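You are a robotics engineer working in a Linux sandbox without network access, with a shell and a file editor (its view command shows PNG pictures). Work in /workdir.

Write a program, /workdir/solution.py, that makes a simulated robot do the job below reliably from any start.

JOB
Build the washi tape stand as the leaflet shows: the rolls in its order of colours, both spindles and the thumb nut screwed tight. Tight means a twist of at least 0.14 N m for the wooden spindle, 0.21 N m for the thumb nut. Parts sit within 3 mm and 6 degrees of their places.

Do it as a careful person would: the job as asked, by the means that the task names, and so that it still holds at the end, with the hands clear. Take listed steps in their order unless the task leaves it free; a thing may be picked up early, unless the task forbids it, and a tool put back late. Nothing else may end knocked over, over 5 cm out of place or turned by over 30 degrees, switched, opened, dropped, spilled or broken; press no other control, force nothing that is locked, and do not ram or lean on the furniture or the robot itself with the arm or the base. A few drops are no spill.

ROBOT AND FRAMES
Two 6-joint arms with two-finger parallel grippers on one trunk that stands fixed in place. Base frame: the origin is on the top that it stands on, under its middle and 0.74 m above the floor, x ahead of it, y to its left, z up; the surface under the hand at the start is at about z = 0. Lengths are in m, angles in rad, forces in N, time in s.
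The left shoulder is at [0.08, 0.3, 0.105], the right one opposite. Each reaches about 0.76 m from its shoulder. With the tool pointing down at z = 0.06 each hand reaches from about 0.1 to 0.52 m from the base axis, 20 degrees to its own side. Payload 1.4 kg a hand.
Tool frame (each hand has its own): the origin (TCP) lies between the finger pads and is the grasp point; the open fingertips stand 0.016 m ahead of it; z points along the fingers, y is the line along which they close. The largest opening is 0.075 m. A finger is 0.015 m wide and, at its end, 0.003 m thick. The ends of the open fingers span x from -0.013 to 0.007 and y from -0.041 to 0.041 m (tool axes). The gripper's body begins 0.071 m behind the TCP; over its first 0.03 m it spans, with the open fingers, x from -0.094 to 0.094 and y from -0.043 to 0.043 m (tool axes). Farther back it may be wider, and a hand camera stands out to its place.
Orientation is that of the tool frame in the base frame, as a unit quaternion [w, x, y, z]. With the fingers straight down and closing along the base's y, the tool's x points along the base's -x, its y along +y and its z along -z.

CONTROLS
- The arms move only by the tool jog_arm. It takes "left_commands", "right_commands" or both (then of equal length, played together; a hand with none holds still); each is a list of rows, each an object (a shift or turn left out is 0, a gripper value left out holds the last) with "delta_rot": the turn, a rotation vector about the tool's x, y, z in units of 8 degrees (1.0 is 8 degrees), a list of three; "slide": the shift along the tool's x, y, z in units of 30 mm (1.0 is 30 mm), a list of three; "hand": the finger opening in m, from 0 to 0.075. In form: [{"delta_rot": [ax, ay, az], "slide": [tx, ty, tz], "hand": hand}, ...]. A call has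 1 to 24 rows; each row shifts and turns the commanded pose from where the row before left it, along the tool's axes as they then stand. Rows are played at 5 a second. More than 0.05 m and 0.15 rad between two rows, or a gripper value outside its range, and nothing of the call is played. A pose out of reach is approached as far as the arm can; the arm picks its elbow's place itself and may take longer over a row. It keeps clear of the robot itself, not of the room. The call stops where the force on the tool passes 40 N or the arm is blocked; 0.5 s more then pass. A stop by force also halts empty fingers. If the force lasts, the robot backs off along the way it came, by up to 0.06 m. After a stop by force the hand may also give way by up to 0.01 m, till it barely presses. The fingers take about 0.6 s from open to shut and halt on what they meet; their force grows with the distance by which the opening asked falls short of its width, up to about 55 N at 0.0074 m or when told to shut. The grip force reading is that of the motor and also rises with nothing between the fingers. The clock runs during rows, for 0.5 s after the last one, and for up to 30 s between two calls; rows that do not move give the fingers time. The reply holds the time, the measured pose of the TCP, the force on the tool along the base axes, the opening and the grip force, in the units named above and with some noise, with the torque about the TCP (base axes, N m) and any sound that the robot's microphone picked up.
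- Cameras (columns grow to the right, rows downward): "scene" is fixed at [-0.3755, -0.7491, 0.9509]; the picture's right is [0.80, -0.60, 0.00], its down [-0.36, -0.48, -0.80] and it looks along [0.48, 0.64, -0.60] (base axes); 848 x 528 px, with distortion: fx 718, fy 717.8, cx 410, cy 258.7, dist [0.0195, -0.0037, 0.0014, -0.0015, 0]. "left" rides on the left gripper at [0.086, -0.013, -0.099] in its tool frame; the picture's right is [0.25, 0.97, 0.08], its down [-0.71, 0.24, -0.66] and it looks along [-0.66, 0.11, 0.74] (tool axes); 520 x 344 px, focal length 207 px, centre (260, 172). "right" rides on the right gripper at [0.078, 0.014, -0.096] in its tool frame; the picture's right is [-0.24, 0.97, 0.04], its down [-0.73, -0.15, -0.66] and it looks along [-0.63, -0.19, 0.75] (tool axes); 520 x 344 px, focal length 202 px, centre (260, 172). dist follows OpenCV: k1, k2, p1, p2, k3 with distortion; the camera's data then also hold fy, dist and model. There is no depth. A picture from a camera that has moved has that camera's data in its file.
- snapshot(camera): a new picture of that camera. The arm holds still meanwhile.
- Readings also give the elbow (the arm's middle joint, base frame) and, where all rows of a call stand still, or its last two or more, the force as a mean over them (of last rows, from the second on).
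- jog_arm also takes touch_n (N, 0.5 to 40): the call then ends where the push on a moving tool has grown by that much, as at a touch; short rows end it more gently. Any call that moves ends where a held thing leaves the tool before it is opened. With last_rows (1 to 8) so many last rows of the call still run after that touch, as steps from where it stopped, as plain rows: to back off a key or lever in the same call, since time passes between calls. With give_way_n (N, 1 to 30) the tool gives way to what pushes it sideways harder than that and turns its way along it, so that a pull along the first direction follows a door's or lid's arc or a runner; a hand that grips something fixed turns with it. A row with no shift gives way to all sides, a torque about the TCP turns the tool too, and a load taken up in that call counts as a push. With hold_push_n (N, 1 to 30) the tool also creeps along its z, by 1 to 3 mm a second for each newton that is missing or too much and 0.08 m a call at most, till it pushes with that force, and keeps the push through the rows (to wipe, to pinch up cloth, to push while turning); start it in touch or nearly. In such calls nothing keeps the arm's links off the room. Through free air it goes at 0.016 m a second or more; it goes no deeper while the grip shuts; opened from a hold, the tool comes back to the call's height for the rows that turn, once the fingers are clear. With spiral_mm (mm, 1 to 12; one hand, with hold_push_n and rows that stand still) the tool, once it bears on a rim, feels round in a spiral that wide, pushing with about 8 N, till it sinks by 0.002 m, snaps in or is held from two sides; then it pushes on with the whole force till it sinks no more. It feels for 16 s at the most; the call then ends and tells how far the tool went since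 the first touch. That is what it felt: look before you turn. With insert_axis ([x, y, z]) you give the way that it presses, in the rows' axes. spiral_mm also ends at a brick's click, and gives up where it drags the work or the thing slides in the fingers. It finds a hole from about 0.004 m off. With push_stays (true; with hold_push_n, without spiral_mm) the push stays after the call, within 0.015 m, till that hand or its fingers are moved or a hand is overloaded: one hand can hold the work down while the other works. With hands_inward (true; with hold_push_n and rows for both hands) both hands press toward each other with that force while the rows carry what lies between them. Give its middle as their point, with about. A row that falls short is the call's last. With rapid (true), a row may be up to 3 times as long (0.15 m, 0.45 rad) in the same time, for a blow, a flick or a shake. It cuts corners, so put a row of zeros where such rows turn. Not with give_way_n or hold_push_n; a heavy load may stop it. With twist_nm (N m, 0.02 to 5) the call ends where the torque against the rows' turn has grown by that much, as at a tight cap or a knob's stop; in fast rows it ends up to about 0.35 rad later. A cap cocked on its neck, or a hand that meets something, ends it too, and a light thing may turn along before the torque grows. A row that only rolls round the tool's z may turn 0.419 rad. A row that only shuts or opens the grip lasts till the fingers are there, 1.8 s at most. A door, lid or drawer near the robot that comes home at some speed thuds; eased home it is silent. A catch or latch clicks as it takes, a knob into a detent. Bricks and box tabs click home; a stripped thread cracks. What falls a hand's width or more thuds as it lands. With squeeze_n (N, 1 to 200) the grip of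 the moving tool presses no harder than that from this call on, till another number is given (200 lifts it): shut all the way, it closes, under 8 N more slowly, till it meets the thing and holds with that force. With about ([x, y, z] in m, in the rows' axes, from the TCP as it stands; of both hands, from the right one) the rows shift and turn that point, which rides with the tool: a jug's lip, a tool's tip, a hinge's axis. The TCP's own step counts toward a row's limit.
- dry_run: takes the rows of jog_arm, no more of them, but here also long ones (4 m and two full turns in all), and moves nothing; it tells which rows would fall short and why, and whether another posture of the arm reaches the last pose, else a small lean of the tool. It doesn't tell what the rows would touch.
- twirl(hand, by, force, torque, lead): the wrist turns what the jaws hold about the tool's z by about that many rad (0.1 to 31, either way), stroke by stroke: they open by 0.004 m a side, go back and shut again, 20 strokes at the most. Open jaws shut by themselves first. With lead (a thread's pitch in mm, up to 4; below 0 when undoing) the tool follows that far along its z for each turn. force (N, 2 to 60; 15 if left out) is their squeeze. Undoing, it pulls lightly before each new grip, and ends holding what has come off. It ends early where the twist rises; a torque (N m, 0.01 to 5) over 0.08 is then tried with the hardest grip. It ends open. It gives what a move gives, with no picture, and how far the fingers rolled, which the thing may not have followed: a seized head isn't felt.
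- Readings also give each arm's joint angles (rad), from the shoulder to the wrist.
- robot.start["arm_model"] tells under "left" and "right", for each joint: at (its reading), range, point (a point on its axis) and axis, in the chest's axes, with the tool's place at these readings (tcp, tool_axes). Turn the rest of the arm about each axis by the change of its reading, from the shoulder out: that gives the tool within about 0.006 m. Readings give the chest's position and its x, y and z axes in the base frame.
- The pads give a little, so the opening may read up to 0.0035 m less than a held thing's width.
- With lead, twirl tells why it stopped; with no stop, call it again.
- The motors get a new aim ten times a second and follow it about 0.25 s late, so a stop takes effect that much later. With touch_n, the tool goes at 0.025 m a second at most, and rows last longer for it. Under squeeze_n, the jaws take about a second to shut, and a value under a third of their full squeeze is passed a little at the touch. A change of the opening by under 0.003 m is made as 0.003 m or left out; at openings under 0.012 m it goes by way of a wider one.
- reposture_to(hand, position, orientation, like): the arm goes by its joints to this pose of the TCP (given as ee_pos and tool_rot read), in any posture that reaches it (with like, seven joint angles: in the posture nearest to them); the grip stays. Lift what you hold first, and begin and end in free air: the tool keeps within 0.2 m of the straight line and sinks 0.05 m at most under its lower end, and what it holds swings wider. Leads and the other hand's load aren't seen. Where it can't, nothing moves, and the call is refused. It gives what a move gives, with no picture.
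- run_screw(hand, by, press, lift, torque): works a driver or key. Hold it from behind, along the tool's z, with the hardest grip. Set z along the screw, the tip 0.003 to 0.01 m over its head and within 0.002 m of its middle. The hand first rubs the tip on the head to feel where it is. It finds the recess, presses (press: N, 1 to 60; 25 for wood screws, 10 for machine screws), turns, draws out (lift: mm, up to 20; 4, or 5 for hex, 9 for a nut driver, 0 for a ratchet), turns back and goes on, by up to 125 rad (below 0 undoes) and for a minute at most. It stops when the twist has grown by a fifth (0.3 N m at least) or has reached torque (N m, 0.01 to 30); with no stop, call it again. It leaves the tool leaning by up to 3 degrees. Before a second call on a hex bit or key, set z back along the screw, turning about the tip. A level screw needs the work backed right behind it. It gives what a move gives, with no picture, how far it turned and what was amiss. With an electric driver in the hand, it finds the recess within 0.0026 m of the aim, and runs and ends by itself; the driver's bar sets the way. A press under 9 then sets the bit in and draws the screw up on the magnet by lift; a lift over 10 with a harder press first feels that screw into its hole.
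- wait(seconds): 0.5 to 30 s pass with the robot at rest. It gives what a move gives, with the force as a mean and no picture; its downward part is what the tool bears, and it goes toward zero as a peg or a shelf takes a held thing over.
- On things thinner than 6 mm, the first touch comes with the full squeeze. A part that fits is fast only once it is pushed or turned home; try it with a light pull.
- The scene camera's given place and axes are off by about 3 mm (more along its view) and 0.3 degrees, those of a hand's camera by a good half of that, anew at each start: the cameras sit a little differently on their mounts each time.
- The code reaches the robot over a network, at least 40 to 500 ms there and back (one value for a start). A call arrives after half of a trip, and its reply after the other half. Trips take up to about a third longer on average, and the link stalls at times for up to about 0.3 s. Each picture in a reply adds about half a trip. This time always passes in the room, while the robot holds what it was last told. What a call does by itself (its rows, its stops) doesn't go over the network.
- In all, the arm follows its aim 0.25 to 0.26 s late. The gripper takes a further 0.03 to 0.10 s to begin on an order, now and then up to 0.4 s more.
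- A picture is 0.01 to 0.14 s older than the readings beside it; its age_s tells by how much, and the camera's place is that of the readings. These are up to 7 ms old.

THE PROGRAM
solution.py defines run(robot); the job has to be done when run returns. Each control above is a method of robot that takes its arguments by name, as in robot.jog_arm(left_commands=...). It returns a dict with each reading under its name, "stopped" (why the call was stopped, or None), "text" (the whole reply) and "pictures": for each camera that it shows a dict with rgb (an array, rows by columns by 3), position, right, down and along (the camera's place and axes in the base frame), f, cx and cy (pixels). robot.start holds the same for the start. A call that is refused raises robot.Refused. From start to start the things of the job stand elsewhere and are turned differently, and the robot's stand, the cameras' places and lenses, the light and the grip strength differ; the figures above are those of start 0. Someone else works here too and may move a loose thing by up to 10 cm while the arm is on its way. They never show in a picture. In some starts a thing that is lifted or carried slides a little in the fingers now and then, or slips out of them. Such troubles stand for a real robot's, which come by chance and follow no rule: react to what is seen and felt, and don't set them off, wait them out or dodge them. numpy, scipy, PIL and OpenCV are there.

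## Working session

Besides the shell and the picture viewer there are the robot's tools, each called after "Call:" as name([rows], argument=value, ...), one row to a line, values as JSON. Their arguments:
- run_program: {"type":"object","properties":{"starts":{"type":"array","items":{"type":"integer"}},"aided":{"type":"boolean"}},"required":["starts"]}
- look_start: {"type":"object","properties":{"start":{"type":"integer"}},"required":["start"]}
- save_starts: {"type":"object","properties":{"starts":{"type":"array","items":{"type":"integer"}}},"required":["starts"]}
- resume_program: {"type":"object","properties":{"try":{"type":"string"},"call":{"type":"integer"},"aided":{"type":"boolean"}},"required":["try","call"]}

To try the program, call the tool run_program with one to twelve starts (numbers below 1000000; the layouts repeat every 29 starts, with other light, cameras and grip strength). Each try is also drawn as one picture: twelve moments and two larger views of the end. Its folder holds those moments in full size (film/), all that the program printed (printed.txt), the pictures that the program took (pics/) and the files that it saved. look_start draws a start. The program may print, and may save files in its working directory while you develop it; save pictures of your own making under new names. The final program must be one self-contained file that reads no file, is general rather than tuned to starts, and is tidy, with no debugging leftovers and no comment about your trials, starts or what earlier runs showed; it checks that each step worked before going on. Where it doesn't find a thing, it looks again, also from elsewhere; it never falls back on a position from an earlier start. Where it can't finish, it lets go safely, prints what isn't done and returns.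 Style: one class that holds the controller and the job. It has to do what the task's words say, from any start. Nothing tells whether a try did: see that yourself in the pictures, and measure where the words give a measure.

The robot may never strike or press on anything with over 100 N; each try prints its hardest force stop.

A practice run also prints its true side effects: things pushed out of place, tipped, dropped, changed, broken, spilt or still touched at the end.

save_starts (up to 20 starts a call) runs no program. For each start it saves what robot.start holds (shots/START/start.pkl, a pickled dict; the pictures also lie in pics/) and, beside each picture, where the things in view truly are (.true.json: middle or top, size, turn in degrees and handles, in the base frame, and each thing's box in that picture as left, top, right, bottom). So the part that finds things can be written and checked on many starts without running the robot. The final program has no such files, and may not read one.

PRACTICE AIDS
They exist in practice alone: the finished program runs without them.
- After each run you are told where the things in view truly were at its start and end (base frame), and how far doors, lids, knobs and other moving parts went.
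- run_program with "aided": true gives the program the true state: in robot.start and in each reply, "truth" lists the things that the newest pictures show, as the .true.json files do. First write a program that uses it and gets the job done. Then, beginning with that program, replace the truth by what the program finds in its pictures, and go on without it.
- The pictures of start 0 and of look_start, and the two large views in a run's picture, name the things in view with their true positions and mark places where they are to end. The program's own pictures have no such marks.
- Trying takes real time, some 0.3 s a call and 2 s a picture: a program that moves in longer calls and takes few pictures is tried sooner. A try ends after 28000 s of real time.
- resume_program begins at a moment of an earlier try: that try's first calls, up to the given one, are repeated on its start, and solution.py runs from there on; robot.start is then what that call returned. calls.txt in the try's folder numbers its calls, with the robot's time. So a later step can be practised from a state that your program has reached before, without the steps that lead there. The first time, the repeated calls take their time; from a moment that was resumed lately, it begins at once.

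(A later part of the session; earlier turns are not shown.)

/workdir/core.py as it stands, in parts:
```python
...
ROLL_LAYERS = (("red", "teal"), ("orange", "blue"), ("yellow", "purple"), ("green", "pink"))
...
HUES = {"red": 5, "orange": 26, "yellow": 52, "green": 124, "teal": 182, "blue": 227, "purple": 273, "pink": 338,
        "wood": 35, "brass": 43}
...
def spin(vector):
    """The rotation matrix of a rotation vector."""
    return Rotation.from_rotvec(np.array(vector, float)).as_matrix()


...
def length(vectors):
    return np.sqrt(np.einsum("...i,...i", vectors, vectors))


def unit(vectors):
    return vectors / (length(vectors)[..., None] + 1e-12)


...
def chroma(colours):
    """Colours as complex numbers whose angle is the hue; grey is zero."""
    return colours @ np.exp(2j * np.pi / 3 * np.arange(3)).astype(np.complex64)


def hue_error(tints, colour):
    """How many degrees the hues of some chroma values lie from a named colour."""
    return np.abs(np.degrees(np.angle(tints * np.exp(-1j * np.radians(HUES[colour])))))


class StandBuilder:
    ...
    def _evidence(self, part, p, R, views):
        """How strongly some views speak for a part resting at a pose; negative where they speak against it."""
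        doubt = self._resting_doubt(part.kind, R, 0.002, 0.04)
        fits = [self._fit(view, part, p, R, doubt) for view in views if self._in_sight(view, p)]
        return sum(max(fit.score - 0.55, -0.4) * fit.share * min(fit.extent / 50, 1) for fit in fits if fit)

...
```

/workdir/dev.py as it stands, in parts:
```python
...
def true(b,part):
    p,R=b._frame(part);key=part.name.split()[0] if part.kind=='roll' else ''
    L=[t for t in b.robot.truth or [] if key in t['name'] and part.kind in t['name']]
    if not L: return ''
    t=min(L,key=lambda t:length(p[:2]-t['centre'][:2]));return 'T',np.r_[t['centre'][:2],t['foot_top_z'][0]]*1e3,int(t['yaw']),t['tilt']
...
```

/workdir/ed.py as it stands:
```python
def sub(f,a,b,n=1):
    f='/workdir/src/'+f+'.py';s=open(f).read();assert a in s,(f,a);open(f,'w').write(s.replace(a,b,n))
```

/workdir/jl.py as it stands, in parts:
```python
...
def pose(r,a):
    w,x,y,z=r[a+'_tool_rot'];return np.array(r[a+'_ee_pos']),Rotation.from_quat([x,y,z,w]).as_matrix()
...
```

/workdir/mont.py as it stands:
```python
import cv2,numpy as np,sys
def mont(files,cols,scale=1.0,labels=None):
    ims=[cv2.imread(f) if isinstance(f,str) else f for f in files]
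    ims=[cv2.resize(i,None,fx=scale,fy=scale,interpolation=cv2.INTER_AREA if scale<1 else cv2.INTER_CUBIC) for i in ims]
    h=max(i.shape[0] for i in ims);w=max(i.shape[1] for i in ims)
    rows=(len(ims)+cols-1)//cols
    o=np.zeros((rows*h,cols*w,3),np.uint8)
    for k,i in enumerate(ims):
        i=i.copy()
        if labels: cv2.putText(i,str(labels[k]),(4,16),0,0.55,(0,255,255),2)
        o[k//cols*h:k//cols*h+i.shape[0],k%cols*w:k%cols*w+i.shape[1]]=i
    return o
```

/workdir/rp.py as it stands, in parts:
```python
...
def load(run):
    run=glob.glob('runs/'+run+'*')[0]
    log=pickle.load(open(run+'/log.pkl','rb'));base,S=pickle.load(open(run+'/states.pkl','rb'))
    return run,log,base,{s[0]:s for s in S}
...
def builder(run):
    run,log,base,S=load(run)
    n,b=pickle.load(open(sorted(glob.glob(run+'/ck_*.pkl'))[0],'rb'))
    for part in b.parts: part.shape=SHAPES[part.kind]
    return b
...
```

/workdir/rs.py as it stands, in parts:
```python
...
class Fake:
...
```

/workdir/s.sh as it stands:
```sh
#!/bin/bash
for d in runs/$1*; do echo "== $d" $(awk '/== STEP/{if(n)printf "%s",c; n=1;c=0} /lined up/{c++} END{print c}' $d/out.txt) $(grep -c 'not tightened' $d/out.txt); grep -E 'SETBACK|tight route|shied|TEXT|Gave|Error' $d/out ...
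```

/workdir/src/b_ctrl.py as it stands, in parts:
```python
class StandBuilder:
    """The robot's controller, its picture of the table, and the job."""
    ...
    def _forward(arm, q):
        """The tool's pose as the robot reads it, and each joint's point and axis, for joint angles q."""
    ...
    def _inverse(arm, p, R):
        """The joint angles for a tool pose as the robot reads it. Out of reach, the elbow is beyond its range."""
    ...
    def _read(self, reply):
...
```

```bash
cd /workdir && cat > k3.py <<'EOF'
from dev import *
D=pickle.load(open('tmp/col0.pkl','rb'))+pickle.load(open('tmp/col1.pkl','rb'))
def old(c,g):
    c=c[g<.2]
    if len(c)<.1*len(g): return None
    t=chroma(c);return t.mean(),np.median(np.abs(t)/(c.max(1)+.05))
def new(c,g,k=2):
    c=c[g<.2]
    if len(c)<.1*len(g): return None
    t=chroma(c)/(c.max(1)+.05);return (t*np.abs(t)**k).mean(),np.median(np.abs(t))
for name,f in (('old',old),('new',new),('new4',lambda c,g:new(c,g,4))):
    print(name)
    for col in HUES:
        R=[(f(d[6],d[7]),d) for d in D if d[2]==col];n0=sum(r is None for r,d in R);R=[(r,d) for r,d in R if r]
        h=np.array([np.degrees(np.angle(r[0]*np.exp(-1j*np.radians(HUES[col])))) for r,d in R]);s=np.array([r[1] for r,d in R])
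        ok=[hue_error(r[0],col)<=min([hue_error(r[0],c) for l in ROLL_LAYERS for c in l if d[3]=='roll']+[14 if col=='wood' else 25]) for r,d in R]
        print('%7s'%col,len(R),n0,'bad',len(ok)-sum(ok),np.percentile(h,[0,1,5,50,95,99,100]).round(),np.percentile(s,[0,1,5,50,95,100]))
EOF
python3 k3.py
```

```text
old
    red 243 0 bad 1 [-12. -10.  -8.  -3.   5.   8.  11.] [0.34 0.35 0.4  0.57 0.7  0.78]
 orange 281 0 bad 0 [-10.  -8.  -7.  -2.   3.   6.  11.] [0.27 0.31 0.39 0.55 0.67 0.74]
 yellow 300 2 bad 0 [-11.  -8.  -7.  -3.   4.   7.  11.] [0.32 0.32 0.39 0.55 0.7  0.78]
  green 346 0 bad 5 [-38. -25. -19.  -4.   4.   7.   9.] [0.21 0.22 0.27 0.37 0.49 0.61]
   teal 242 0 bad 0 [-15. -14. -13.  -3.   6.  14.  17.] [0.29 0.34 0.37 0.5  0.62 0.74]
   blue 286 0 bad 1 [-26.  -7.  -4.   1.   5.  12.  12.] [0.19 0.31 0.37 0.48 0.59 0.71]
 purple 270 0 bad 1 [-51. -10.  -8.  -1.   4.   7.  12.] [0.18 0.2  0.25 0.36 0.45 0.56]
   pink 329 2 bad 22 [-72. -44. -26.  -1.   9.  10.  12.] [0.12 0.13 0.16 0.28 0.35 0.39]
   wood 1045 0 bad 0 [-10.  -8.  -6.  -1.   3.   5.  10.] [0.2  0.23 0.25 0.33 0.42 0.52]
  brass 554 5 bad 0 [-23. -16. -11.  -3.   1.   3.  20.] [0.1  0.22 0.3  0.47 0.62 0.72]
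new
    red 243 0 bad 0 [-12. -10.  -8.  -3.   4.   5.   9.] [0.34 0.35 0.4  0.57 0.7  0.78]
 orange 281 0 bad 1 [-11.  -9.  -8.  -3.   3.   6.  11.] [0.27 0.31 0.39 0.55 0.67 0.74]
 yellow 300 2 bad 0 [-11.  -8.  -7.  -3.   2.   5.   7.] [0.32 0.32 0.39 0.55 0.7  0.78]
  green 346 0 bad 8 [-42. -34. -20.  -5.   4.   7.   8.] [0.21 0.22 0.27 0.37 0.49 0.61]
   teal 242 0 bad 0 [-15. -14. -13.  -3.   5.   8.  10.] [0.29 0.34 0.37 0.5  0.62 0.74]
   blue 286 0 bad 2 [-34. -10.  -4.   1.   5.   7.  11.] [0.19 0.31 0.37 0.48 0.59 0.71]
 purple 270 0 bad 2 [-59.  -9.  -8.  -2.   4.   6.  10.] [0.18 0.2  0.25 0.36 0.45 0.56]
   pink 329 2 bad 6 [-59. -27. -13.  -0.  10.  11.  13.] [0.12 0.13 0.16 0.28 0.35 0.39]
   wood 1045 0 bad 0 [-10.  -8.  -6.  -1.   3.   5.  12.] [0.2  0.23 0.25 0.33 0.42 0.52]
  brass 554 5 bad 2 [-30. -19. -13.  -3.   1.   3.  20.] [0.1  0.22 0.3  0.47 0.62 0.72]
new4
    red 243 0 bad 0 [-12. -10.  -8.  -4.   4.   5.   9.] [0.34 0.35 0.4  0.57 0.7  0.78]
 orange 281 0 bad 1 [-12.  -9.  -8.  -3.   3.   6.  11.] [0.27 0.31 0.39 0.55 0.67 0.74]
 yellow 300 2 bad 0 [-10.  -8.  -7.  -3.   1.   3.   5.] [0.32 0.32 0.39 0.55 0.7  0.78]
  green 346 0 bad 10 [-46. -37. -21.  -4.   4.   7.   9.] [0.21 0.22 0.27 0.37 0.49 0.61]
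   teal 242 0 bad 0 [-15. -14. -12.  -3.   4.   6.   8.] [0.29 0.34 0.37 0.5  0.62 0.74]
   blue 286 0 bad 3 [-39. -12.  -4.   0.   4.   6.   9.] [0.19 0.31 0.37 0.48 0.59 0.71]
 purple 270 0 bad 2 [-61.  -9.  -8.  -2.   4.   7.  10.] [0.18 0.2  0.25 0.36 0.45 0.56]
   pink 329 2 bad 4 [-30. -21. -11.   0.  11.  13.  15.] [0.12 0.13 0.16 0.28 0.35 0.39]
   wood 1045 0 bad 2 [-16.  -8.  -6.  -1.   3.   5.  15.] [0.2  0.23 0.25 0.33 0.42 0.52]
  brass 554 5 bad 3 [-34. -22. -14.  -3.   2.   3.  20.] [0.1  0.22 0.3  0.47 0.62 0.72]
```

```bash
cd /workdir && cat >> k3.py <<'EOF'
EOF
python3 - <<'EOF'
s=open('/workdir/k3.py').read()
s=s.replace("return (t*np.abs(t)**k).mean()","return (chroma(c)*np.minimum(np.abs(t),.3)**k).mean()").replace("(('old',old),('new',new),('new4',lambda c,g:new(c,g,4)))","(('new4',lambda c,g:new(c,g,4)),('new6',lambda c,g:new(c,g,6)))")
open('/workdir/k3.py','w').write(s)
EOF
python3 k3.py
```

```text
new4
    red 243 0 bad 1 [-12. -10.  -8.  -3.   5.   8.  11.] [0.34 0.35 0.4  0.57 0.7  0.78]
 orange 281 0 bad 0 [-10.  -8.  -7.  -2.   3.   6.  11.] [0.27 0.31 0.39 0.55 0.67 0.74]
 yellow 300 2 bad 0 [-11.  -8.  -7.  -3.   4.   7.  10.] [0.32 0.32 0.39 0.55 0.7  0.78]
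  green 346 0 bad 5 [-38. -26. -18.  -4.   4.   7.   9.] [0.21 0.22 0.27 0.37 0.49 0.61]
   teal 242 0 bad 0 [-15. -13. -13.  -3.   6.  14.  17.] [0.29 0.34 0.37 0.5  0.62 0.74]
   blue 286 0 bad 1 [-26.  -7.  -4.   1.   5.  11.  12.] [0.19 0.31 0.37 0.48 0.59 0.71]
 purple 270 0 bad 1 [-57. -10.  -8.  -1.   3.   6.   9.] [0.18 0.2  0.25 0.36 0.45 0.56]
   pink 329 2 bad 2 [-40. -25. -12.  -1.   9.  11.  12.] [0.12 0.13 0.16 0.28 0.35 0.39]
   wood 1045 0 bad 0 [-9. -8. -6. -1.  4.  5.  9.] [0.2  0.23 0.25 0.33 0.42 0.52]
  brass 554 5 bad 1 [-27. -16. -11.  -3.   1.   3.  20.] [0.1  0.22 0.3  0.47 0.62 0.72]
new6
    red 243 0 bad 1 [-12. -10.  -8.  -3.   5.   8.  11.] [0.34 0.35 0.4  0.57 0.7  0.78]
 orange 281 0 bad 0 [-10.  -8.  -7.  -2.   3.   6.  11.] [0.27 0.31 0.39 0.55 0.67 0.74]
 yellow 300 2 bad 0 [-11.  -8.  -7.  -3.   4.   7.  10.] [0.32 0.32 0.39 0.55 0.7  0.78]
  green 346 0 bad 5 [-38. -26. -18.  -4.   4.   7.   9.] [0.21 0.22 0.27 0.37 0.49 0.61]
   teal 242 0 bad 0 [-15. -13. -13.  -3.   6.  14.  17.] [0.29 0.34 0.37 0.5  0.62 0.74]
   blue 286 0 bad 1 [-26.  -7.  -4.   1.   5.  11.  12.] [0.19 0.31 0.37 0.48 0.59 0.71]
 purple 270 0 bad 1 [-58. -10.  -8.  -1.   3.   6.   9.] [0.18 0.2  0.25 0.36 0.45 0.56]
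   pink 329 2 bad 0 [-20. -19. -10.  -0.   9.  11.  12.] [0.12 0.13 0.16 0.28 0.35 0.39]
   wood 1045 0 bad 0 [-9. -8. -6. -1.  4.  5.  9.] [0.2  0.23 0.25 0.33 0.42 0.52]
  brass 554 5 bad 2 [-29. -17. -11.  -3.   1.   3.  20.] [0.1  0.22 0.3  0.47 0.62 0.72]
```

```bash
cd /workdir && python3 - <<'EOF'
from ed import sub
sub('c_see','''        tints = chroma(colours)
        saturation = np.median(np.abs(tints) / (colours.max(1) + 0.05))
        if part.colour is None:
            return saturation < 0.2
        rivals = [hue_error(tints.mean(), colour) for layer in ROLL_LAYERS for colour in layer if part.kind == "roll"]
        tolerance = min(rivals + [14 if part.colour == "wood" else 25]) + slack
        return hue_error(tints.mean(), part.colour) <= tolerance and saturation > 0.1
''','''        saturations = np.abs(chroma(colours)) / (colours.max(1) + 0.05)
        if part.colour is None:
            return np.median(saturations) < 0.2
        # Where strong light washes a colour out, its hue is false.
        tint = chroma(colours) @ np.minimum(saturations / 0.3, 1) ** 6
        rivals = [hue_error(tint, colour) for layer in ROLL_LAYERS for colour in layer if part.kind == "roll"]
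        tolerance = min(rivals + [14 if part.colour == "wood" else 25]) + slack
        return hue_error(tint, part.colour) <= tolerance and np.percentile(saturations, 70) > 0.11
''')
EOF
python3 build.py; export OMP_NUM_THREADS=1 OPENBLAS_NUM_THREADS=1; python3 rs.py 032_start207 13 pink | cut -c1-80; cat shots/3/pics/*scene*.true.json | head -c 900; echo; grep -n "def truth" -A8 *.py | head -30
```

```text
unused own in _relative_motion
unused self in _tool_for
#28 50s find pink roll 13 1.09 [158.8 461.8 0.0] [0.00 -0.00 1.00]
0 None score 0.97 raw 0.97 share 0.80 ext 39 unglared 1.00 hue 311.3729 311.3729
6 left score 0.74 raw 0.74 share 0.69 ext 68 unglared 0.89 hue 266.89703 267.941
7 left score 0.98 raw 0.98 share 1.00 ext 72 unglared 1.00 hue 298.03394 298.033
10 left score 0.68 raw 0.68 share 1.00 ext 55 unglared 0.54 hue 305.70926 333.65
11 left score 0.80 raw 0.80 share 0.85 ext 34 unglared 0.84 hue 317.94992 326.91
{"time_s": 0.0, "things": [{"name": "iron stand base", "centre": [0.315, 0.083, 0.047], "size": [0.16, 0.07, 0.102], "yaw": -72.0, "tilt": 0, "foot_top_z": [-0.003, 0.098], "box": [400, 204, 504, 279]}, {"name": "brass tube", "centre": [0.386, -0.017, 0.029], "size": [0.014, 0.014, 0.065], "yaw": -108.0, "tilt": 0, "foot_top_z": [-0.003, 0.061], "box": [519, 235, 533, 265]}, {"name": "red dotty washi roll", "centre": [0.195, 0.025, 0.004], "size": [0.044, 0.043, 0.015], "yaw": -3.0, "tilt": 0, "foot_top_z": [-0.003, 0.012], "box": [400, 289, 429, 319]}, {"name": "orange dotty washi roll", "centre": [0.239, 0.237, 0.004], "size": [0.044, 0.043, 0.015], "yaw": 142.0, "tilt": 0, "foot_top_z": [-0.003, 0.012], "box": [347, 193, 373, 218]}, {"name": "yellow dotty washi roll", "centre": [0.387, 0.245, 0.004], "size": [0.044, 0.043, 0.015], "yaw": 155.0,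 "tilt": 0, "foot_top_z": [-0.003, 0.012]
tr.py:3:def truth(i): return D[i%29]
```

Call:
save_starts(starts=[300,301,302,303,304,305,306,307,308,309,310,311,312,313,314,315,316,317,318,319])

```text
shots/300: start.pkl, pics/000_scene.true.json, pics/000_right.true.json, pics/000_left.true.json
shots/301: start.pkl, pics/000_scene.true.json, pics/000_right.true.json, pics/000_left.true.json
shots/302: start.pkl, pics/000_scene.true.json, pics/000_right.true.json, pics/000_left.true.json
shots/303: start.pkl, pics/000_scene.true.json, pics/000_right.true.json, pics/000_left.true.json
shots/304: start.pkl, pics/000_scene.true.json, pics/000_right.true.json, pics/000_left.true.json
shots/305: start.pkl, pics/000_scene.true.json, pics/000_right.true.json, pics/000_left.true.json
shots/306: start.pkl, pics/000_scene.true.json, pics/000_right.true.json, pics/000_left.true.json
shots/307: start.pkl, pics/000_scene.true.json, pics/000_right.true.json, pics/000_left.true.json
shots/308: start.pkl, pics/000_scene.true.json, pics/000_right.true.json, pics/000_left.true.json
shots/309: start.pkl, pics/000_scene.true.json, pics/000_right.true.json, pics/000_left.true.json
shots/310: start.pkl, pics/000_scene.true.json, pics/000_right.true.json, pics/000_left.true.json
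shots/311: start.pkl, pics/000_scene.true.json, pics/000_right.true.json, pics/000_left.true.json
shots/312: start.pkl, pics/000_scene.true.json, pics/000_right.true.json, pics/000_left.true.json
shots/313: start.pkl, pics/000_scene.true.json, pics/000_right.true.json, pics/000_left.true.json
shots/314: start.pkl, pics/000_scene.true.json, pics/000_right.true.json, pics/000_left.true.json
shots/315: start.pkl, pics/000_scene.true.json, pics/000_right.true.json, pics/000_left.true.json
shots/316: start.pkl, pics/000_scene.true.json, pics/000_right.true.json, pics/000_left.true.json
shots/317: start.pkl, pics/000_scene.true.json, pics/000_right.true.json, pics/000_left.true.json
shots/318: start.pkl, pics/000_scene.true.json, pics/000_right.true.json, pics/000_left.true.json
shots/319: start.pkl, pics/000_scene.true.json, pics/000_right.true.json, pics/000_left.true.json
```

```bash
cd /workdir && cat > k4.py <<'EOF'
import json,glob,cv2,numpy as np
from mont import mont
L=[]
for d in glob.glob('shots/*'):
    T=json.load(open(d+'/pics/000_scene.true.json'))['things']
    t=[t for t in T if 'pink' in t['name'] and 'washi' in t['name']]
    if not t: continue
    im=cv2.imread(d+'/pics/000_scene.png');l,tp,r,bt=t[0]['box'];c=((l+r)//2,(tp+bt)//2)
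    crop=im[c[1]-24:c[1]+24,c[0]-24:c[0]+24]
    L.append((np.percentile(im[tp:bt,l:r,1],85),d[6:],cv2.resize(crop,None,fx=3,fy=3,interpolation=cv2.INTER_CUBIC)))
L.sort(key=lambda x:x[0])
cv2.imwrite('tmp/m1.jpg',mont([x[2] for x in L],11,1,[x[1] for x in L]))
EOF
python3 k4.py
```

```text
Traceback (most recent call last):
  File "/workdir/k4.py", line 8, in <module>
    im=cv2.imread(d+'/pics/000_scene.png');l,tp,r,bt=t[0]['box'];c=((l+r)//2,(tp+bt)//2)
                                                     ~~~~^^^^^^^
KeyError: 'box'
```

View /workdir/tmp/m1.jpg

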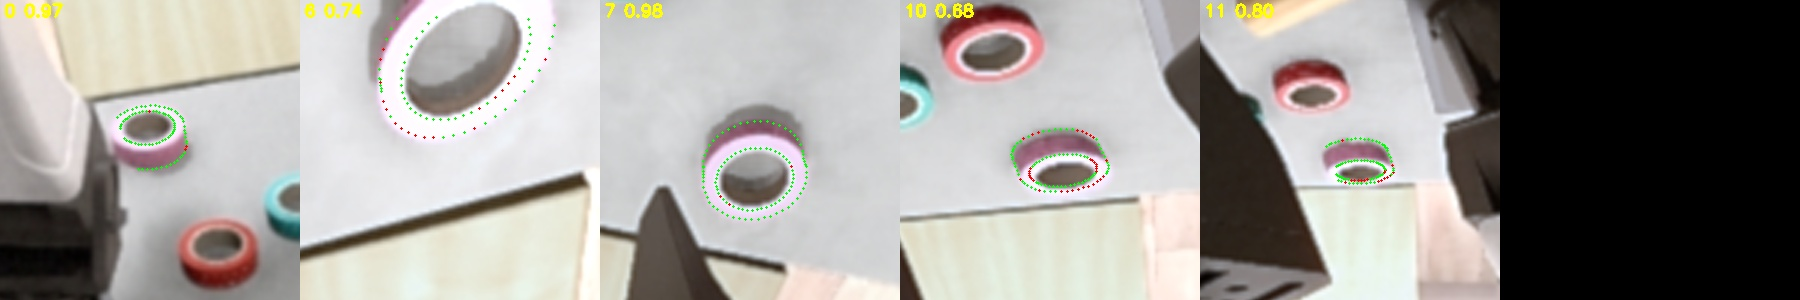

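```bash
cd /workdir && sed -i "s/and 'washi' in t\['name'\]\]/and 'washi' in t['name'] and 'box' in t]/" k4.py && python3 k4.py
```

```text
(no output)
```

View /workdir/tmp/m1.jpg

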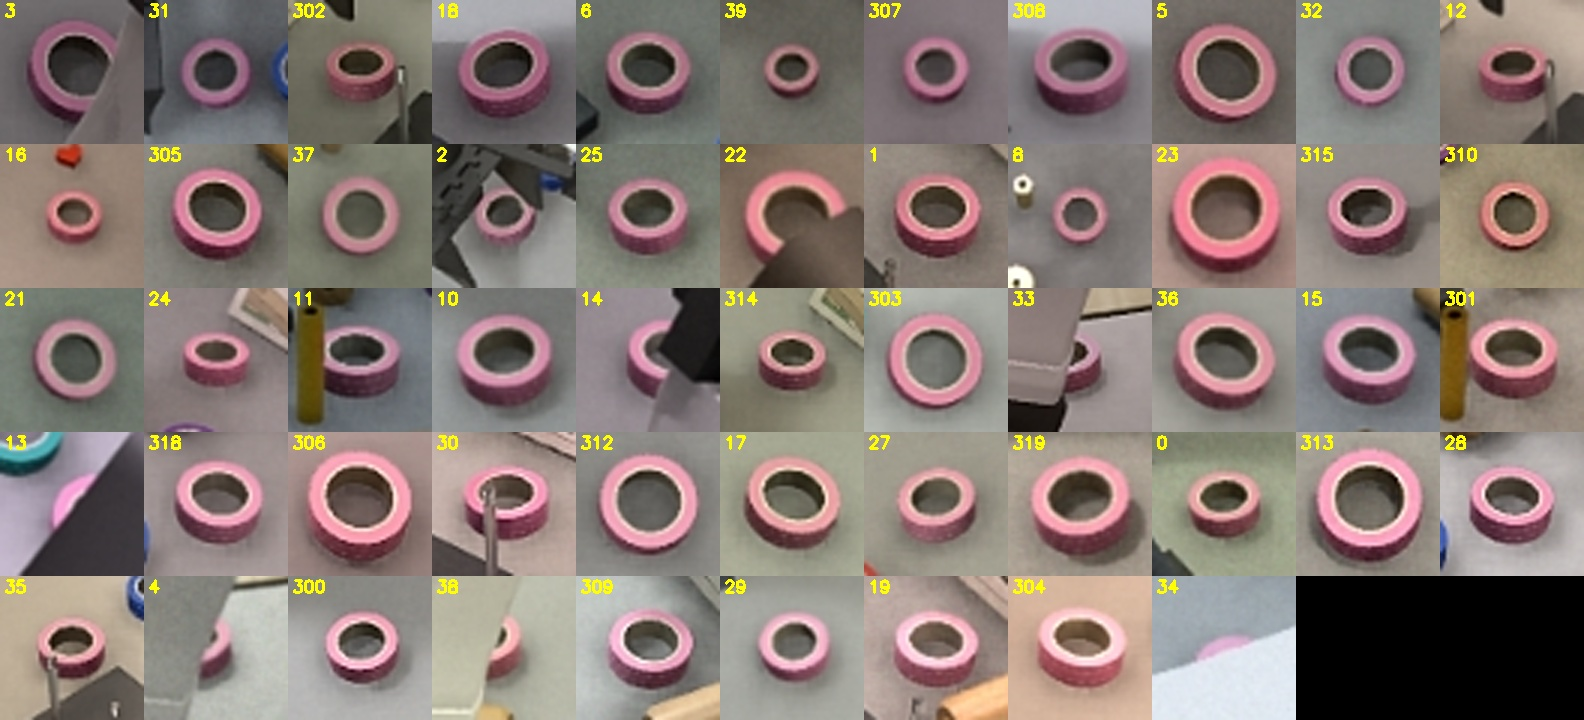

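```bash
cd /workdir && python3 - <<'EOF'
from ed import sub
sub('d_find','''    def _evidence(self, part, p, R, views):
        """How strongly some views speak for a part resting at a pose; negative where they speak against it."""''','''    def _evidence(self, part, p, R, views, penalty=0.4):
        """How strongly some views speak for a part resting at a pose. A view that speaks against it costs a penalty."""''')
sub('d_find','max(fit.score - 0.55, -0.4)','max(fit.score - 0.55, -penalty)')
sub('d_find','''                            candidates.append((self._evidence(part, fit.p, fit.R, views), fit, view))''','''                            candidates.append((self._evidence(part, fit.p, fit.R, views, penalty), fit, view))''')
sub('d_find','''        candidates = []
        for view in views:''','''        candidates, penalty = [], 0.4 if needed > 0.4 else 0.05
        for view in views:''')
EOF
grep -v " look" runs/032_start225/out.txt | sed -n '/STEP right spindle/,/STEP red/p' | grep -v "stroke" | cut -c1-150 | head -120
```

```text
#347 548s == STEP right spindle
#347 548s plan right spindle left cost 8.20 0.28 3.41 tilt 52.00 0 via ([0.27 0.12 0.00] 1.00)
#355 566s seized 27.00 [-40.9 -0.0 40.1] [0.50 -0.20 -0.30]
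#361 575s set down [268.1 120.8 -1.5] [-0.00 -0.01 1.00] [-0.80 0.10 -0.10]
#362 576s plan right spindle left cost 3.87 0.21 3.41 tilt -21.00 0 via None
#369 586s seized 26.90 [16.1 -0.0 54.9] [0.3 -0.3 1.1]
#381 600s lined up 6 ([-1.1 1.1 31.0] [0.07 0.59])
#382 600s first ([-0.3 0.1 25.3] [0.65 -0.01]) [-1.3 1.7 0.1]
#384 609s push 3.00 36 0.00 sunk 0.82 ([-1.4 -0.9 24.4] [-0.12 0.15]) [0.50 -0.40 0.50] -0.05
#385 614s push 4.00 22 -2.88 sunk 1.65 ([0.4 2.4 22.8] [0.00 0.18]) [0.00 0.50 0.30] 0.07
#386 615s push -7.00 1 0.00 sunk -0.91 ([0.3 1.8 23.7] [-0.03 0.03]) [-1.7 0.9 -7.6] -0.01
#387 616s screw left -21.00 165.00
#399 638s settle 0 [-2.8 -1.7 -1.0]
#445 736s settle 0 [-2.7 -2.3 1.1]
#453 753s stop stopped in row 3 (left hand): the torque grew by the amount asked; the commanded pose is now t
#462 762s tightened [0.16 0.30 0.26 0.25 0.34 0.40]
#465 765s MOUNTED right spindle [47.7 0.4 18.6] (T [388.0 21.0 10.0] -44 0) (T [436.0 19.0 -9.0] 177 0)
#465 765s == STEP brass tube
#465 765s plan brass tube left cost 1.29 0.23 0.85 tilt -21.00 0 via None
#474 774s seized 13.00 [14.8 0.0 46.1] [-0.60 0.30 0.20]
#484 783s lined up 5 ([0.0 -0.4 104.6] [1.4 0.4])
#485 784s first ([-0.5 -0.1 102.9] [1.6 0.3]) [-3.8 1.9 -1.1]
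#486 789s push 2.50 22 0.00 sunk -0.85 ([-5.0 1.0 103.7] [-0.6 1.3]) [-0.8 -0.7 1.1] 0.03
#487 790s push 6.00 1 0.00 sunk 0.95 ([-5.9 2.7 102.8] [-0.8 1.2]) [-2.2 1.6 -0.9] 0.01
#488 795s push 2.50 22 0.00 sunk 5.49 ([-10.5 4.3 97.2] [-0.75 0.84]) [0.8 0.2 -1.6] 0.05
#489 796s push 6.00 1 0.00 sunk 6.06 ([-12.2 5.6 91.1] [-0.40 0.92]) [-2.5 2.5 -3.1] 0.00
#490 797s push 6.00 1 0.00 sunk 2.81 ([-13.7 5.7 88.3] [-0.53 0.81]) [0.10 0.10 0.30] 0.03
#491 802s push 2.50 22 0.00 sunk 3.54 ([-16.4 5.8 84.8] [-0.15 0.88]) [1.6 -2.1 0.6] 0.06
#492 803s push 6.00 1 0.00 sunk 3.92 ([-17.6 6.2 80.9] [-0.29 0.90]) [1.6 -1.3 1.0] 0.02
#493 806s down 17.00 ([-14.1 2.7 19.3] [0.77 0.29]) [-0.1 -0.8 5.6]
#494 806s checked ([-11.7 3.7 18.7] [0.87 0.33]) 18.03
#495 807s push -7.00 1 0.00 sunk -2.42 ([-10.5 2.0 21.2] [0.47 0.20]) [3.8 -2.6 -0.5] 0.01
#496 808s push -9.00 1 0.00 sunk -6.61 ([-10.9 2.4 27.8] [-0.06 0.60]) [0.4 -0.2 -1.7] 0.02
#497 809s push -7.00 1 0.00 sunk -4.98 ([-11.8 3.3 32.7] [-0.17 0.74]) [-0.7 -0.8 -1.5] 0.00
#498 810s push -7.00 1 0.00 sunk -9.17 ([-13.5 4.3 41.9] [-0.39 0.85]) [-2.8 3.0 -1.6] 0.02
#499 811s push -7.00 1 0.00 sunk -8.37 ([-13.7 5.1 50.3] [-0.18 0.84]) [-3.1 2.2 -2.4] 0.03
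#500 812s push -7.00 1 0.00 sunk -7.81 ([-14.9 5.9 58.1] [-0.18 0.84]) [-3.9 2.5 -1.5] 0.02
#501 813s push -7.00 1 0.00 sunk -8.08 ([-16.5 6.9 66.1] [-0.29 0.85]) [-3.5 2.1 -2.5] 0.03
#502 814s push -7.00 1 0.00 sunk -8.69 ([-17.5 7.8 74.8] [-0.29 0.85]) [-3.7 2.6 -1.8] -0.02
#503 815s push -7.00 1 0.00 sunk -8.78 ([-18.6 8.7 83.6] [-0.29 0.80]) [-4.1 2.8 -2.8] -0.06
#504 816s push -7.00 1 0.00 sunk -9.67 ([-19.9 9.7 93.2] [-0.26 0.96]) [-2.0 1.2 -2.9] 0.05
#505 816s push -7.00 1 0.00 sunk -9.02 ([-23.0 10.0 102.2] [-0.75 0.80]) [-1.0 1.0 -1.1] 0.03
#506 818s push -7.00 1 0.00 sunk -4.29 ([-22.6 11.5 106.5] [0.39 0.47]) [1.7 -1.9 0.4] -0.02
#506 818s SETBACK RuntimeError('a pose is out of reach')
#511 824s set down [157.1 -7.6 1.0] [-0.00 0.00 1.00] [-0.70 0.60 1.00]
#522 842s find brass tube 4 1.38 [158.1 -8.6 -0.0] [0.00 -0.00 1.00]
#522 842s plan brass tube left cost 1.75 0.31 1.01 tilt -21.00 0 via None
#532 856s seized 13.10 [13.1 -0.0 46.0] [-0.50 0.30 0.10]
#542 866s lined up 5 ([-0.0 0.0 105.1] [-0.00 0.92])
#543 867s first ([-0.1 0.1 98.4] [0.66 0.46]) [-3.1 1.9 -1.8]
#544 868s push 6.00 1 0.00 sunk 3.58 ([-1.6 0.4 94.8] [-0.4 1.1]) [3.6 -3.8 2.6] 0.00
#545 869s push 6.00 1 0.00 sunk 1.50 ([-1.0 0.6 93.3] [-0.53 0.95]) [-3.4 2.2 0.6] -0.02
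#546 874s push 2.50 22 0.00 sunk 3.10 ([-1.1 0.1 90.2] [0.05 0.36]) [0.9 -1.6 -0.4] 0.02
#547 875s push 6.00 1 0.00 sunk 8.68 ([-0.8 0.0 81.5] [0.05 0.47]) [0.9 0.0 -1.3] 0.03
#548 878s down 17.00 ([-0.5 -0.8 18.9] [0.01 0.35]) [-0.8 0.6 3.3]
#549 878s checked ([-0.7 -0.1 18.7] [0.02 0.44]) 17.84
#552 881s MOUNTED brass tube [-0.2 0.0 18.6] (T [435.0 19.0 9.0] -63 0) (T [436.0 19.0 -9.0] 177 0)
#552 881s == STEP red roll
```

```bash
cd /workdir && grep -v " look" runs/032_start225/out.txt | sed -n '/STEP left spindle/,/STEP right/p' | grep -v "stroke" | cut -c1-150 | head -70; ./s.sh 031; ./s.sh 032
```

```text
#32 81s == STEP left spindle
#32 81s plan left spindle right cost 15.22 0.48 7.68 tilt -100.00 -0.04 via ([0.14 -0.09 0.01] 0.00)
#43 104s seized 27.20 [12.7 -0.0 6.1] [1.0 1.0 2.3]
#49 112s set down [139.4 -92.7 13.9] [0.02 1.00 -0.00] [0.00 0.10 0.80]
#50 113s plan left spindle left cost 12.54 0.22 7.67 tilt 45.00 0 via ([0.20 0.12 0.00] 1.00)
#60 137s seized 26.60 [-36.2 -0.0 44.4] [0.00 -0.20 0.30]
#66 146s set down [203.9 120.3 -1.6] [0.00 -0.00 1.00] [-1.1 -0.6 1.0]
#67 148s plan left spindle left cost 8.36 0.20 7.68 tilt -28.00 0 via None
#75 159s seized 27.00 [21.4 0.0 53.3] [-0.30 -0.60 1.00]
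#87 172s lined up 6 ([-0.2 1.1 30.4] [0.04 0.09])
#88 173s first ([-0.4 1.2 29.1] [0.07 0.07]) [0.90 -0.30 0.50]
#90 182s push 3.00 36 0.00 sunk -0.17 ([-3.0 2.6 29.2] [-0.61 0.49]) [2.4 -3.3 0.3] 0.05
#91 187s push 4.00 22 -1.05 sunk 0.98 ([-1.3 5.4 28.3] [-0.35 0.43]) [-4.0 1.4 -2.1] 0.03
#92 188s push -7.00 1 0.00 sunk -11.19 ([-1.8 4.9 39.5] [-0.36 0.14]) [-2.1 2.1 -1.2] 0.00
#98 194s lined up 2 ([-0.1 -0.0 29.3] [0.15 0.17])
#99 195s first ([0.1 0.7 26.2] [0.32 0.04]) [-0.6 0.2 -1.2]
#101 204s push 3.00 36 0.00 sunk -2.51 ([-1.4 3.9 28.7] [-0.72 0.66]) [1.3 -1.1 -0.4] -0.02
#102 209s push 4.00 22 -1.31 sunk 0.26 ([1.2 6.5 28.5] [-0.04 0.34]) [-1.8 0.9 -0.3] 0.00
#103 210s push -7.00 1 0.00 sunk -6.21 ([2.7 5.1 34.7] [0.12 -0.15]) [-1.6 0.2 -1.1] -0.04
#114 220s lined up 6 ([-0.7 1.0 30.8] [0.40 0.39])
#115 221s first ([-1.2 1.3 27.5] [0.56 0.28]) [-0.60 1.00 -0.50]
#117 230s push 3.00 36 0.00 sunk 0.99 ([-4.1 2.9 26.5] [-0.58 0.37]) [3.3 -2.2 1.6] -0.02
#118 235s push 4.00 22 -1.31 sunk 1.91 ([-3.4 6.2 24.6] [-0.29 0.25]) [-2.8 1.6 -0.2] 0.04
#119 236s push -7.00 1 0.00 sunk -8.60 ([-3.5 5.9 33.2] [-0.23 0.12]) [-3.7 2.1 -1.2] -0.02
#132 247s lined up 6 ([-2.3 -0.6 30.6] [0.03 0.16])
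#133 248s first ([-1.5 -0.9 26.7] [0.41 -0.07]) [0.00 -0.40 0.80]
#135 256s push 3.00 36 0.00 sunk -0.13 ([-4.6 0.5 26.9] [-0.59 0.46]) [1.8 -2.4 1.0] -0.01
#136 261s push 4.00 22 -1.05 sunk 1.98 ([-4.9 3.4 24.9] [-0.51 0.11]) [-2.6 1.7 -0.2] 0.01
#137 262s push -7.00 1 0.00 sunk -9.22 ([-6.0 4.1 34.1] [-0.18 -0.01]) [-2.6 1.9 -0.6] 0.02
#148 270s lined up 3 ([1.1 0.6 30.4] [0.25 -0.03])
#149 271s first ([0.9 1.4 25.4] [0.61 -0.12]) [-1.9 2.8 -1.1]
#151 280s push 3.00 36 0.00 sunk -1.19 ([-1.7 3.7 26.6] [-0.56 0.48]) [1.3 -1.7 0.6] -0.01
#152 285s push 4.00 22 -1.05 sunk 1.39 ([-1.8 7.5 25.2] [-0.17 0.31]) [-2.6 1.6 -0.5] 0.03
#153 286s push -7.00 1 0.00 sunk -8.68 ([-3.0 7.4 33.9] [-0.21 0.04]) [-2.9 2.6 -1.6] -0.01
#163 293s lined up 2 ([-2.2 1.8 30.3] [0.06 -0.04])
#164 294s first ([-2.1 2.2 26.0] [0.47 -0.25]) [0.10 -0.10 0.50]
#166 302s push 3.00 36 0.00 sunk -1.06 ([-4.9 5.5 27.1] [-0.71 0.72]) [4.9 -3.2 2.5] -0.01
#167 307s push 4.00 22 -1.31 sunk 2.01 ([-5.5 8.5 25.1] [-0.14 0.17]) [-3.3 1.7 -1.9] 0.05
#168 308s push -7.00 1 0.00 sunk -8.18 ([-7.1 8.9 33.3] [-0.19 0.07]) [-2.7 2.4 -1.0] 0.02
#183 320s lined up 6 ([-0.2 -0.9 32.2] [3.4 1.1])
#184 321s first ([-0.8 -0.3 28.9] [3.6 0.9]) [-1.3 1.3 -0.3]
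#186 329s push 3.00 36 0.00 sunk 4.13 ([-4.2 -1.4 24.8] [-0.48 -0.08]) [2.3 -1.0 0.1] 0.01
#187 334s push 4.00 22 -1.05 sunk 2.22 ([-3.0 3.1 22.6] [-0.30 0.18]) [-4.5 1.2 -0.8] 0.07
#188 336s push -7.00 1 0.00 sunk -0.92 ([-2.4 3.5 23.5] [0.22 -0.01]) [-1.2 1.6 -4.5] -0.03
#189 337s screw left -28.00 75.00
#197 346s settle 0 [-2.2 -1.0 -3.8]
#198 348s settle 1 [-2.9 -0.4 -3.2]
#209 361s settle 0 [-2.2 -0.5 -2.3]
#231 389s settle 0 [-2.4 -1.2 -1.7]
#338 539s stop stopped in row 3 (left hand): the torque grew by the amount asked; the commanded pose is now t
#344 545s tightened [0.25 0.32 0.33]
#347 548s MOUNTED left spindle [-48.6 -0.6 18.4] (T [484.0 17.0 10.0] 116 0) (T [436.0 19.0 -9.0] 177 0)
#347 548s == STEP right spindle
== runs/031_start145 1111111111111 0
TEXT 178 ['stopped in row 4 (left hand): the torque grew by the amount asked
TEXT 303 ['stopped in row 3 (left hand): the torque grew by the amount asked
TEXT 634 ['stopped in row 22 (left hand): the torque grew by the amount asked
== runs/031_start149 1111111111111 0
TEXT 151 ['stopped in row 19 (left hand): the torque grew by the amount asked
TEXT 285 ['stopped in row 3 (left hand): the torque grew by the amount asked
TEXT 603 ['stopped in row 12 (left hand): the torque grew by the amount asked
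== runs/031_start180 1111111111111 0
TEXT 191 ['stopped in row 4 (left hand): the torque grew by the amount asked
#213 396s SETBACK ('the right arm  row 5 (right hand): the held thing left the tool
TEXT 669 ['stopped in row 3 (left hand): the torque grew by the amount asked
== runs/031_start185 1111111111111 0
TEXT 187 ['stopped in row 3 (left hand): the torque grew by the amount asked
TEXT 334 ['stopped in row 4 (left hand): the torque grew by the amount asked
TEXT 663 ['stopped in row 24 (left hand): the torque grew by the amount asked
== runs/031_start188 1111111111111 0
TEXT 162 ['stopped in row 7 (left hand): the torque grew by the amount asked
TEXT 182 ['the left forearm leant on something, up to 19 N', 'stops so far: 1, the hardest at 40 N', 'stopped in row 1 (left hand): the force on the t
#182 368s SETBACK ('the left arm  row 1 (left hand): the force on the tool passed its limit at 40 N (the readings are from after the 
TEXT 183 ['stops so far: 1, the hardest at 40 N']
TEXT 184 ['the left forearm leant on something, up to 8 N', 'stops so far: 1, the hardest at 40 N']
TEXT 185 ['stops so far: 1, the hardest at 40 N']
TEXT 186 ['stops so far: 1, the hardest at 40 N']
TEXT 188 ['stops so far: 1, the hardest at 40 N']
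TEXT 189 ['stops so far: 1, the hardest at 40 N']
TEXT 191 ['stops so far: 1, the hardest at 40 N']
TEXT 193 ['stops so far: 1, the hardest at 40 N']
TEXT 195 ['stops so far: 1, the hardest at 40 N']
== runs/031_start200 1111111111111 1
TEXT 126 ['stopped in row 13 (left hand): the torque grew by the amount asked
TEXT 562 ['stopped in row 3 (left hand): the torque grew by the amount asked
== runs/031_start201 1111111111111 0
TEXT 169 ['stopped in row 3 (left hand): the torque grew by the amount asked
TEXT 302 ['stopped in row 3 (left hand): the torque grew by the amount asked
#558 922s SETBACK ('the thumb nut sits badly in the jaws')
TEXT 740 ['stopped in row 12 (left hand): the torque grew by the amount asked
== runs/031_start202 1111111111111 0
TEXT 150 ['stopped in row 3 (right hand): the torque grew by the amount asked
#163 372s SETBACK ('the right spindle is not where it was')
TEXT 276 ['stopped in row 4 (left hand): the torque grew by the amount asked
TEXT 606 ['stopped in row 3 (left hand): the torque grew by the amount asked
== runs/032_start207 0
#83 176s SETBACK ('not found: pink roll')
Gave up: not found: pink roll. Not mounted, or not tight: left spindle, right spindle, brass tube, red roll, teal roll, orange roll, blue roll, yellow
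== runs/032_start217 1111111111111 0
#192 340s SETBACK ('the left arm  row 8 (left hand): the held thing left the tool
== runs/032_start222 1111111111111 0
== runs/032_start223 1211111111111 0
#340 627s SETBACK ('the red roll is not where it was')
#560 940s SETBACK ('the left arm  row 4 (left hand): the held thing left the tool
== runs/032_start224 2111111111111 0
== runs/032_start225 7121111111111 0
#506 818s SETBACK ('a pose is out of reach')
== runs/032_start226 1111111111111 0
== runs/032_start227 1111111111111 0
#168 321s SETBACK ('the right spindle is not where it was')
#171 328s shied 32.04
#171 328s SETBACK ("the right arm would meet the robot's body")
```

```bash
cd /workdir && cat > k5.py <<'EOF'
from rs import *
X=[];Y=[]
for run in ('032_start225','032_start224','031_start149'):
    r=Fake(run);b=StandBuilder(r);arm=b.left;prev=None;X=[];Y=[]
    for name,k,rep in r.log:
        if 'left_ee_pos' not in rep: continue
        b._read(rep);p,R,pts,ax=b._forward(arm,arm.q);J=np.c_[np.cross(ax,p-pts),ax]
        tau=J@np.r_[rep['left_wrist_force'],rep['left_moment']]
        if name=='jog_arm' and 'left_commands' in k and prev is not None and not rep['stopped']:
            P,Q=prev[2],prev[3]
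            for row in k['left_commands']:
                P=P+Q@np.array(row.get('slide',[0,0,0]))*.03;Q=Q@spin(np.array(row.get('delta_rot',[0,0,0]))*np.radians(8))
            da=b._inverse(arm,P,Q)-prev[0]
            if 0.001<np.abs(da).max()<.08: X.append(da-(arm.q-prev[0]));Y.append(tau-prev[1])
        prev=(arm.q,tau,p,R)
    X=np.array(X);Y=np.array(Y)
    print(len(X),(X*Y).sum(0)/(X*X).sum(0),(X*Y).sum(0)/np.sqrt((X*X).sum(0)*(Y*Y).sum(0)))
EOF
export OMP_NUM_THREADS=1 OPENBLAS_NUM_THREADS=1; python3 k5.py
```

```text
268 [-16.82   1.55 -47.72  12.71  -2.75  -5.67] [-0.15  0.04 -0.5   0.2  -0.11 -0.34]
75 [-21.87  -1.49 -49.06  14.27  -4.12  -3.02] [-0.38 -0.04 -0.7   0.34 -0.22 -0.28]
176 [-23.86  -9.12 -45.84  11.53  -0.42  -3.38] [-0.31 -0.27 -0.62  0.26 -0.02 -0.34]
```

```bash
cd /workdir && cat > k6.py <<'EOF'
from rs import *
import re,rp
for d in sorted(glob.glob('runs/0[23]*')):
    if not os.path.exists(d+'/out.txt') or d<'runs/027': continue
    L=[l for l in open(d+'/out.txt') if re.search(' (push|first|lined up|STEP|screw|down) ',l)]
    idx=[i for i,l in enumerate(L) if ' first ' in l]
    bad=[]
    for i in idx:
        j=i+1
        while j<len(L) and ' push ' in L[j]: j+=1
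        if j<len(L) and 'lined up' in L[j]: bad.append(i)
    if not bad or not glob.glob(d+'/ck_*'): continue
    run,log,base,S=rp.load(d[5:]);b=rp.builder(d[5:])
    for i in bad:
        for j in (i+1,i+2):
            if ' push ' not in L[j] or 'push -' in L[j]: continue
            pos=lambda l:np.array(re.search(r'\(\[(.*?)\]',l).group(1).split(),float)
            n=int(L[j].split()[0][1:]);arm=b.left if 'left_commands' in log[n-base][1] else b.right
            s=S[max(k for k in S if k<n)];bp,bR=s[4]['base'];b._read(log[n-base][2])
            p,R,pts,ax=b._forward(arm,arm.q);point=np.r_[(p+R@PINCH)[:2],pos(L[j])[2]/1e3]
            J=np.cross(ax,point-pts);rad=unit((point-arm.origin)*[1,1,0]);tan=np.cross(UP,rad)
            dr=bR@(pos(L[j])-pos(L[j-1]));w=L[j].split();dep=float(w[3])+dr[2]
            o=[]
            for K in ([80,80,80,10,10,10],[80,80,80,20,10,10],[80,80,80,40,10,10]):
                c=J.T@(J[:,2]/K);o.append(np.array([c@rad,c@tan])/c[2])
            print(d[5:],n,w[3:6],'load %.1f'%dep,'drift',np.array([dr@rad,dr@tan]),'pred',*[x*dep for x in o],'reach %.2f'%length((point-arm.origin)[:2]))
    rp.load.cache_clear();rp.builder.cache_clear()
EOF
export OMP_NUM_THREADS=1 OPENBLAS_NUM_THREADS=1; python3 k6.py 2>&1 | tail -70
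```

```text
032_start223 198 ['3.00', '36', '0.00'] load 2.9 drift [2.   0.29] pred [ 2.62 -0.51] [ 2.13 -0.58] [ 1.88 -0.61] reach 0.39
032_start223 199 ['4.00', '22', '-2.09'] load 4.4 drift [-1.6  -0.58] pred [0.69 0.24] [1.44 0.23] [1.82 0.23] reach 0.40
032_start224 61 ['3.00', '36', '0.00'] load 3.1 drift [2.   0.66] pred [ 2.42 -0.77] [ 2.22 -0.79] [ 2.11 -0.81] reach 0.34
032_start224 62 ['4.00', '22', '-2.36'] load 4.8 drift [ 3.93 -2.28] pred [-0.71  0.83] [0.94 0.8 ] [1.84 0.79] reach 0.35
032_start225 90 ['3.00', '36', '0.00'] load 3.1 drift [2.95 0.2 ] pred [2.21 0.29] [1.68 0.34] [1.39 0.37] reach 0.51
032_start225 91 ['4.00', '22', '-1.05'] load 3.1 drift [ 0.04 -3.27] pred [ 2.46 -0.06] [ 1.86 -0.09] [ 1.53 -0.1 ] reach 0.52
032_start225 101 ['3.00', '36', '0.00'] load 5.5 drift [ 2.99 -1.88] pred [3.49 0.73] [2.7  0.82] [2.29 0.87] reach 0.51
032_start225 102 ['4.00', '22', '-1.31'] load 3.8 drift [-0.8  -3.59] pred [ 3.02 -0.09] [ 2.29 -0.12] [ 1.88 -0.13] reach 0.52
032_start225 117 ['3.00', '36', '0.00'] load 2.0 drift [3.31 0.21] pred [1.24 0.26] [0.96 0.29] [0.82 0.3 ] reach 0.52
032_start225 118 ['4.00', '22', '-1.31'] load 2.1 drift [ 1.17 -3.17] pred [ 1.66 -0.04] [ 1.26 -0.06] [ 1.04 -0.07] reach 0.52
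032_start225 135 ['3.00', '36', '0.00'] load 3.2 drift [3.37 0.46] pred [2.28 0.27] [1.74 0.32] [1.45 0.35] reach 0.51
032_start225 136 ['4.00', '22', '-1.05'] load 2.0 drift [ 1.78 -2.31] pred [ 1.58 -0.04] [ 1.2  -0.05] [ 0.99 -0.06] reach 0.52
032_start225 151 ['3.00', '36', '0.00'] load 4.2 drift [ 3.43 -0.54] pred [3.01 0.36] [2.29 0.42] [1.91 0.46] reach 0.51
032_start225 152 ['4.00', '22', '-1.05'] load 2.6 drift [ 2.11 -3.16] pred [ 2.05 -0.06] [ 1.55 -0.08] [ 1.28 -0.09] reach 0.52
032_start225 166 ['3.00', '36', '0.00'] load 4.1 drift [ 4.14 -1.27] pred [2.57 0.5 ] [1.99 0.55] [1.68 0.58] reach 0.52
032_start225 167 ['4.00', '22', '-1.31'] load 2.0 drift [ 2.1  -2.22] pred [ 1.55 -0.04] [ 1.18 -0.06] [ 0.97 -0.07] reach 0.52
```

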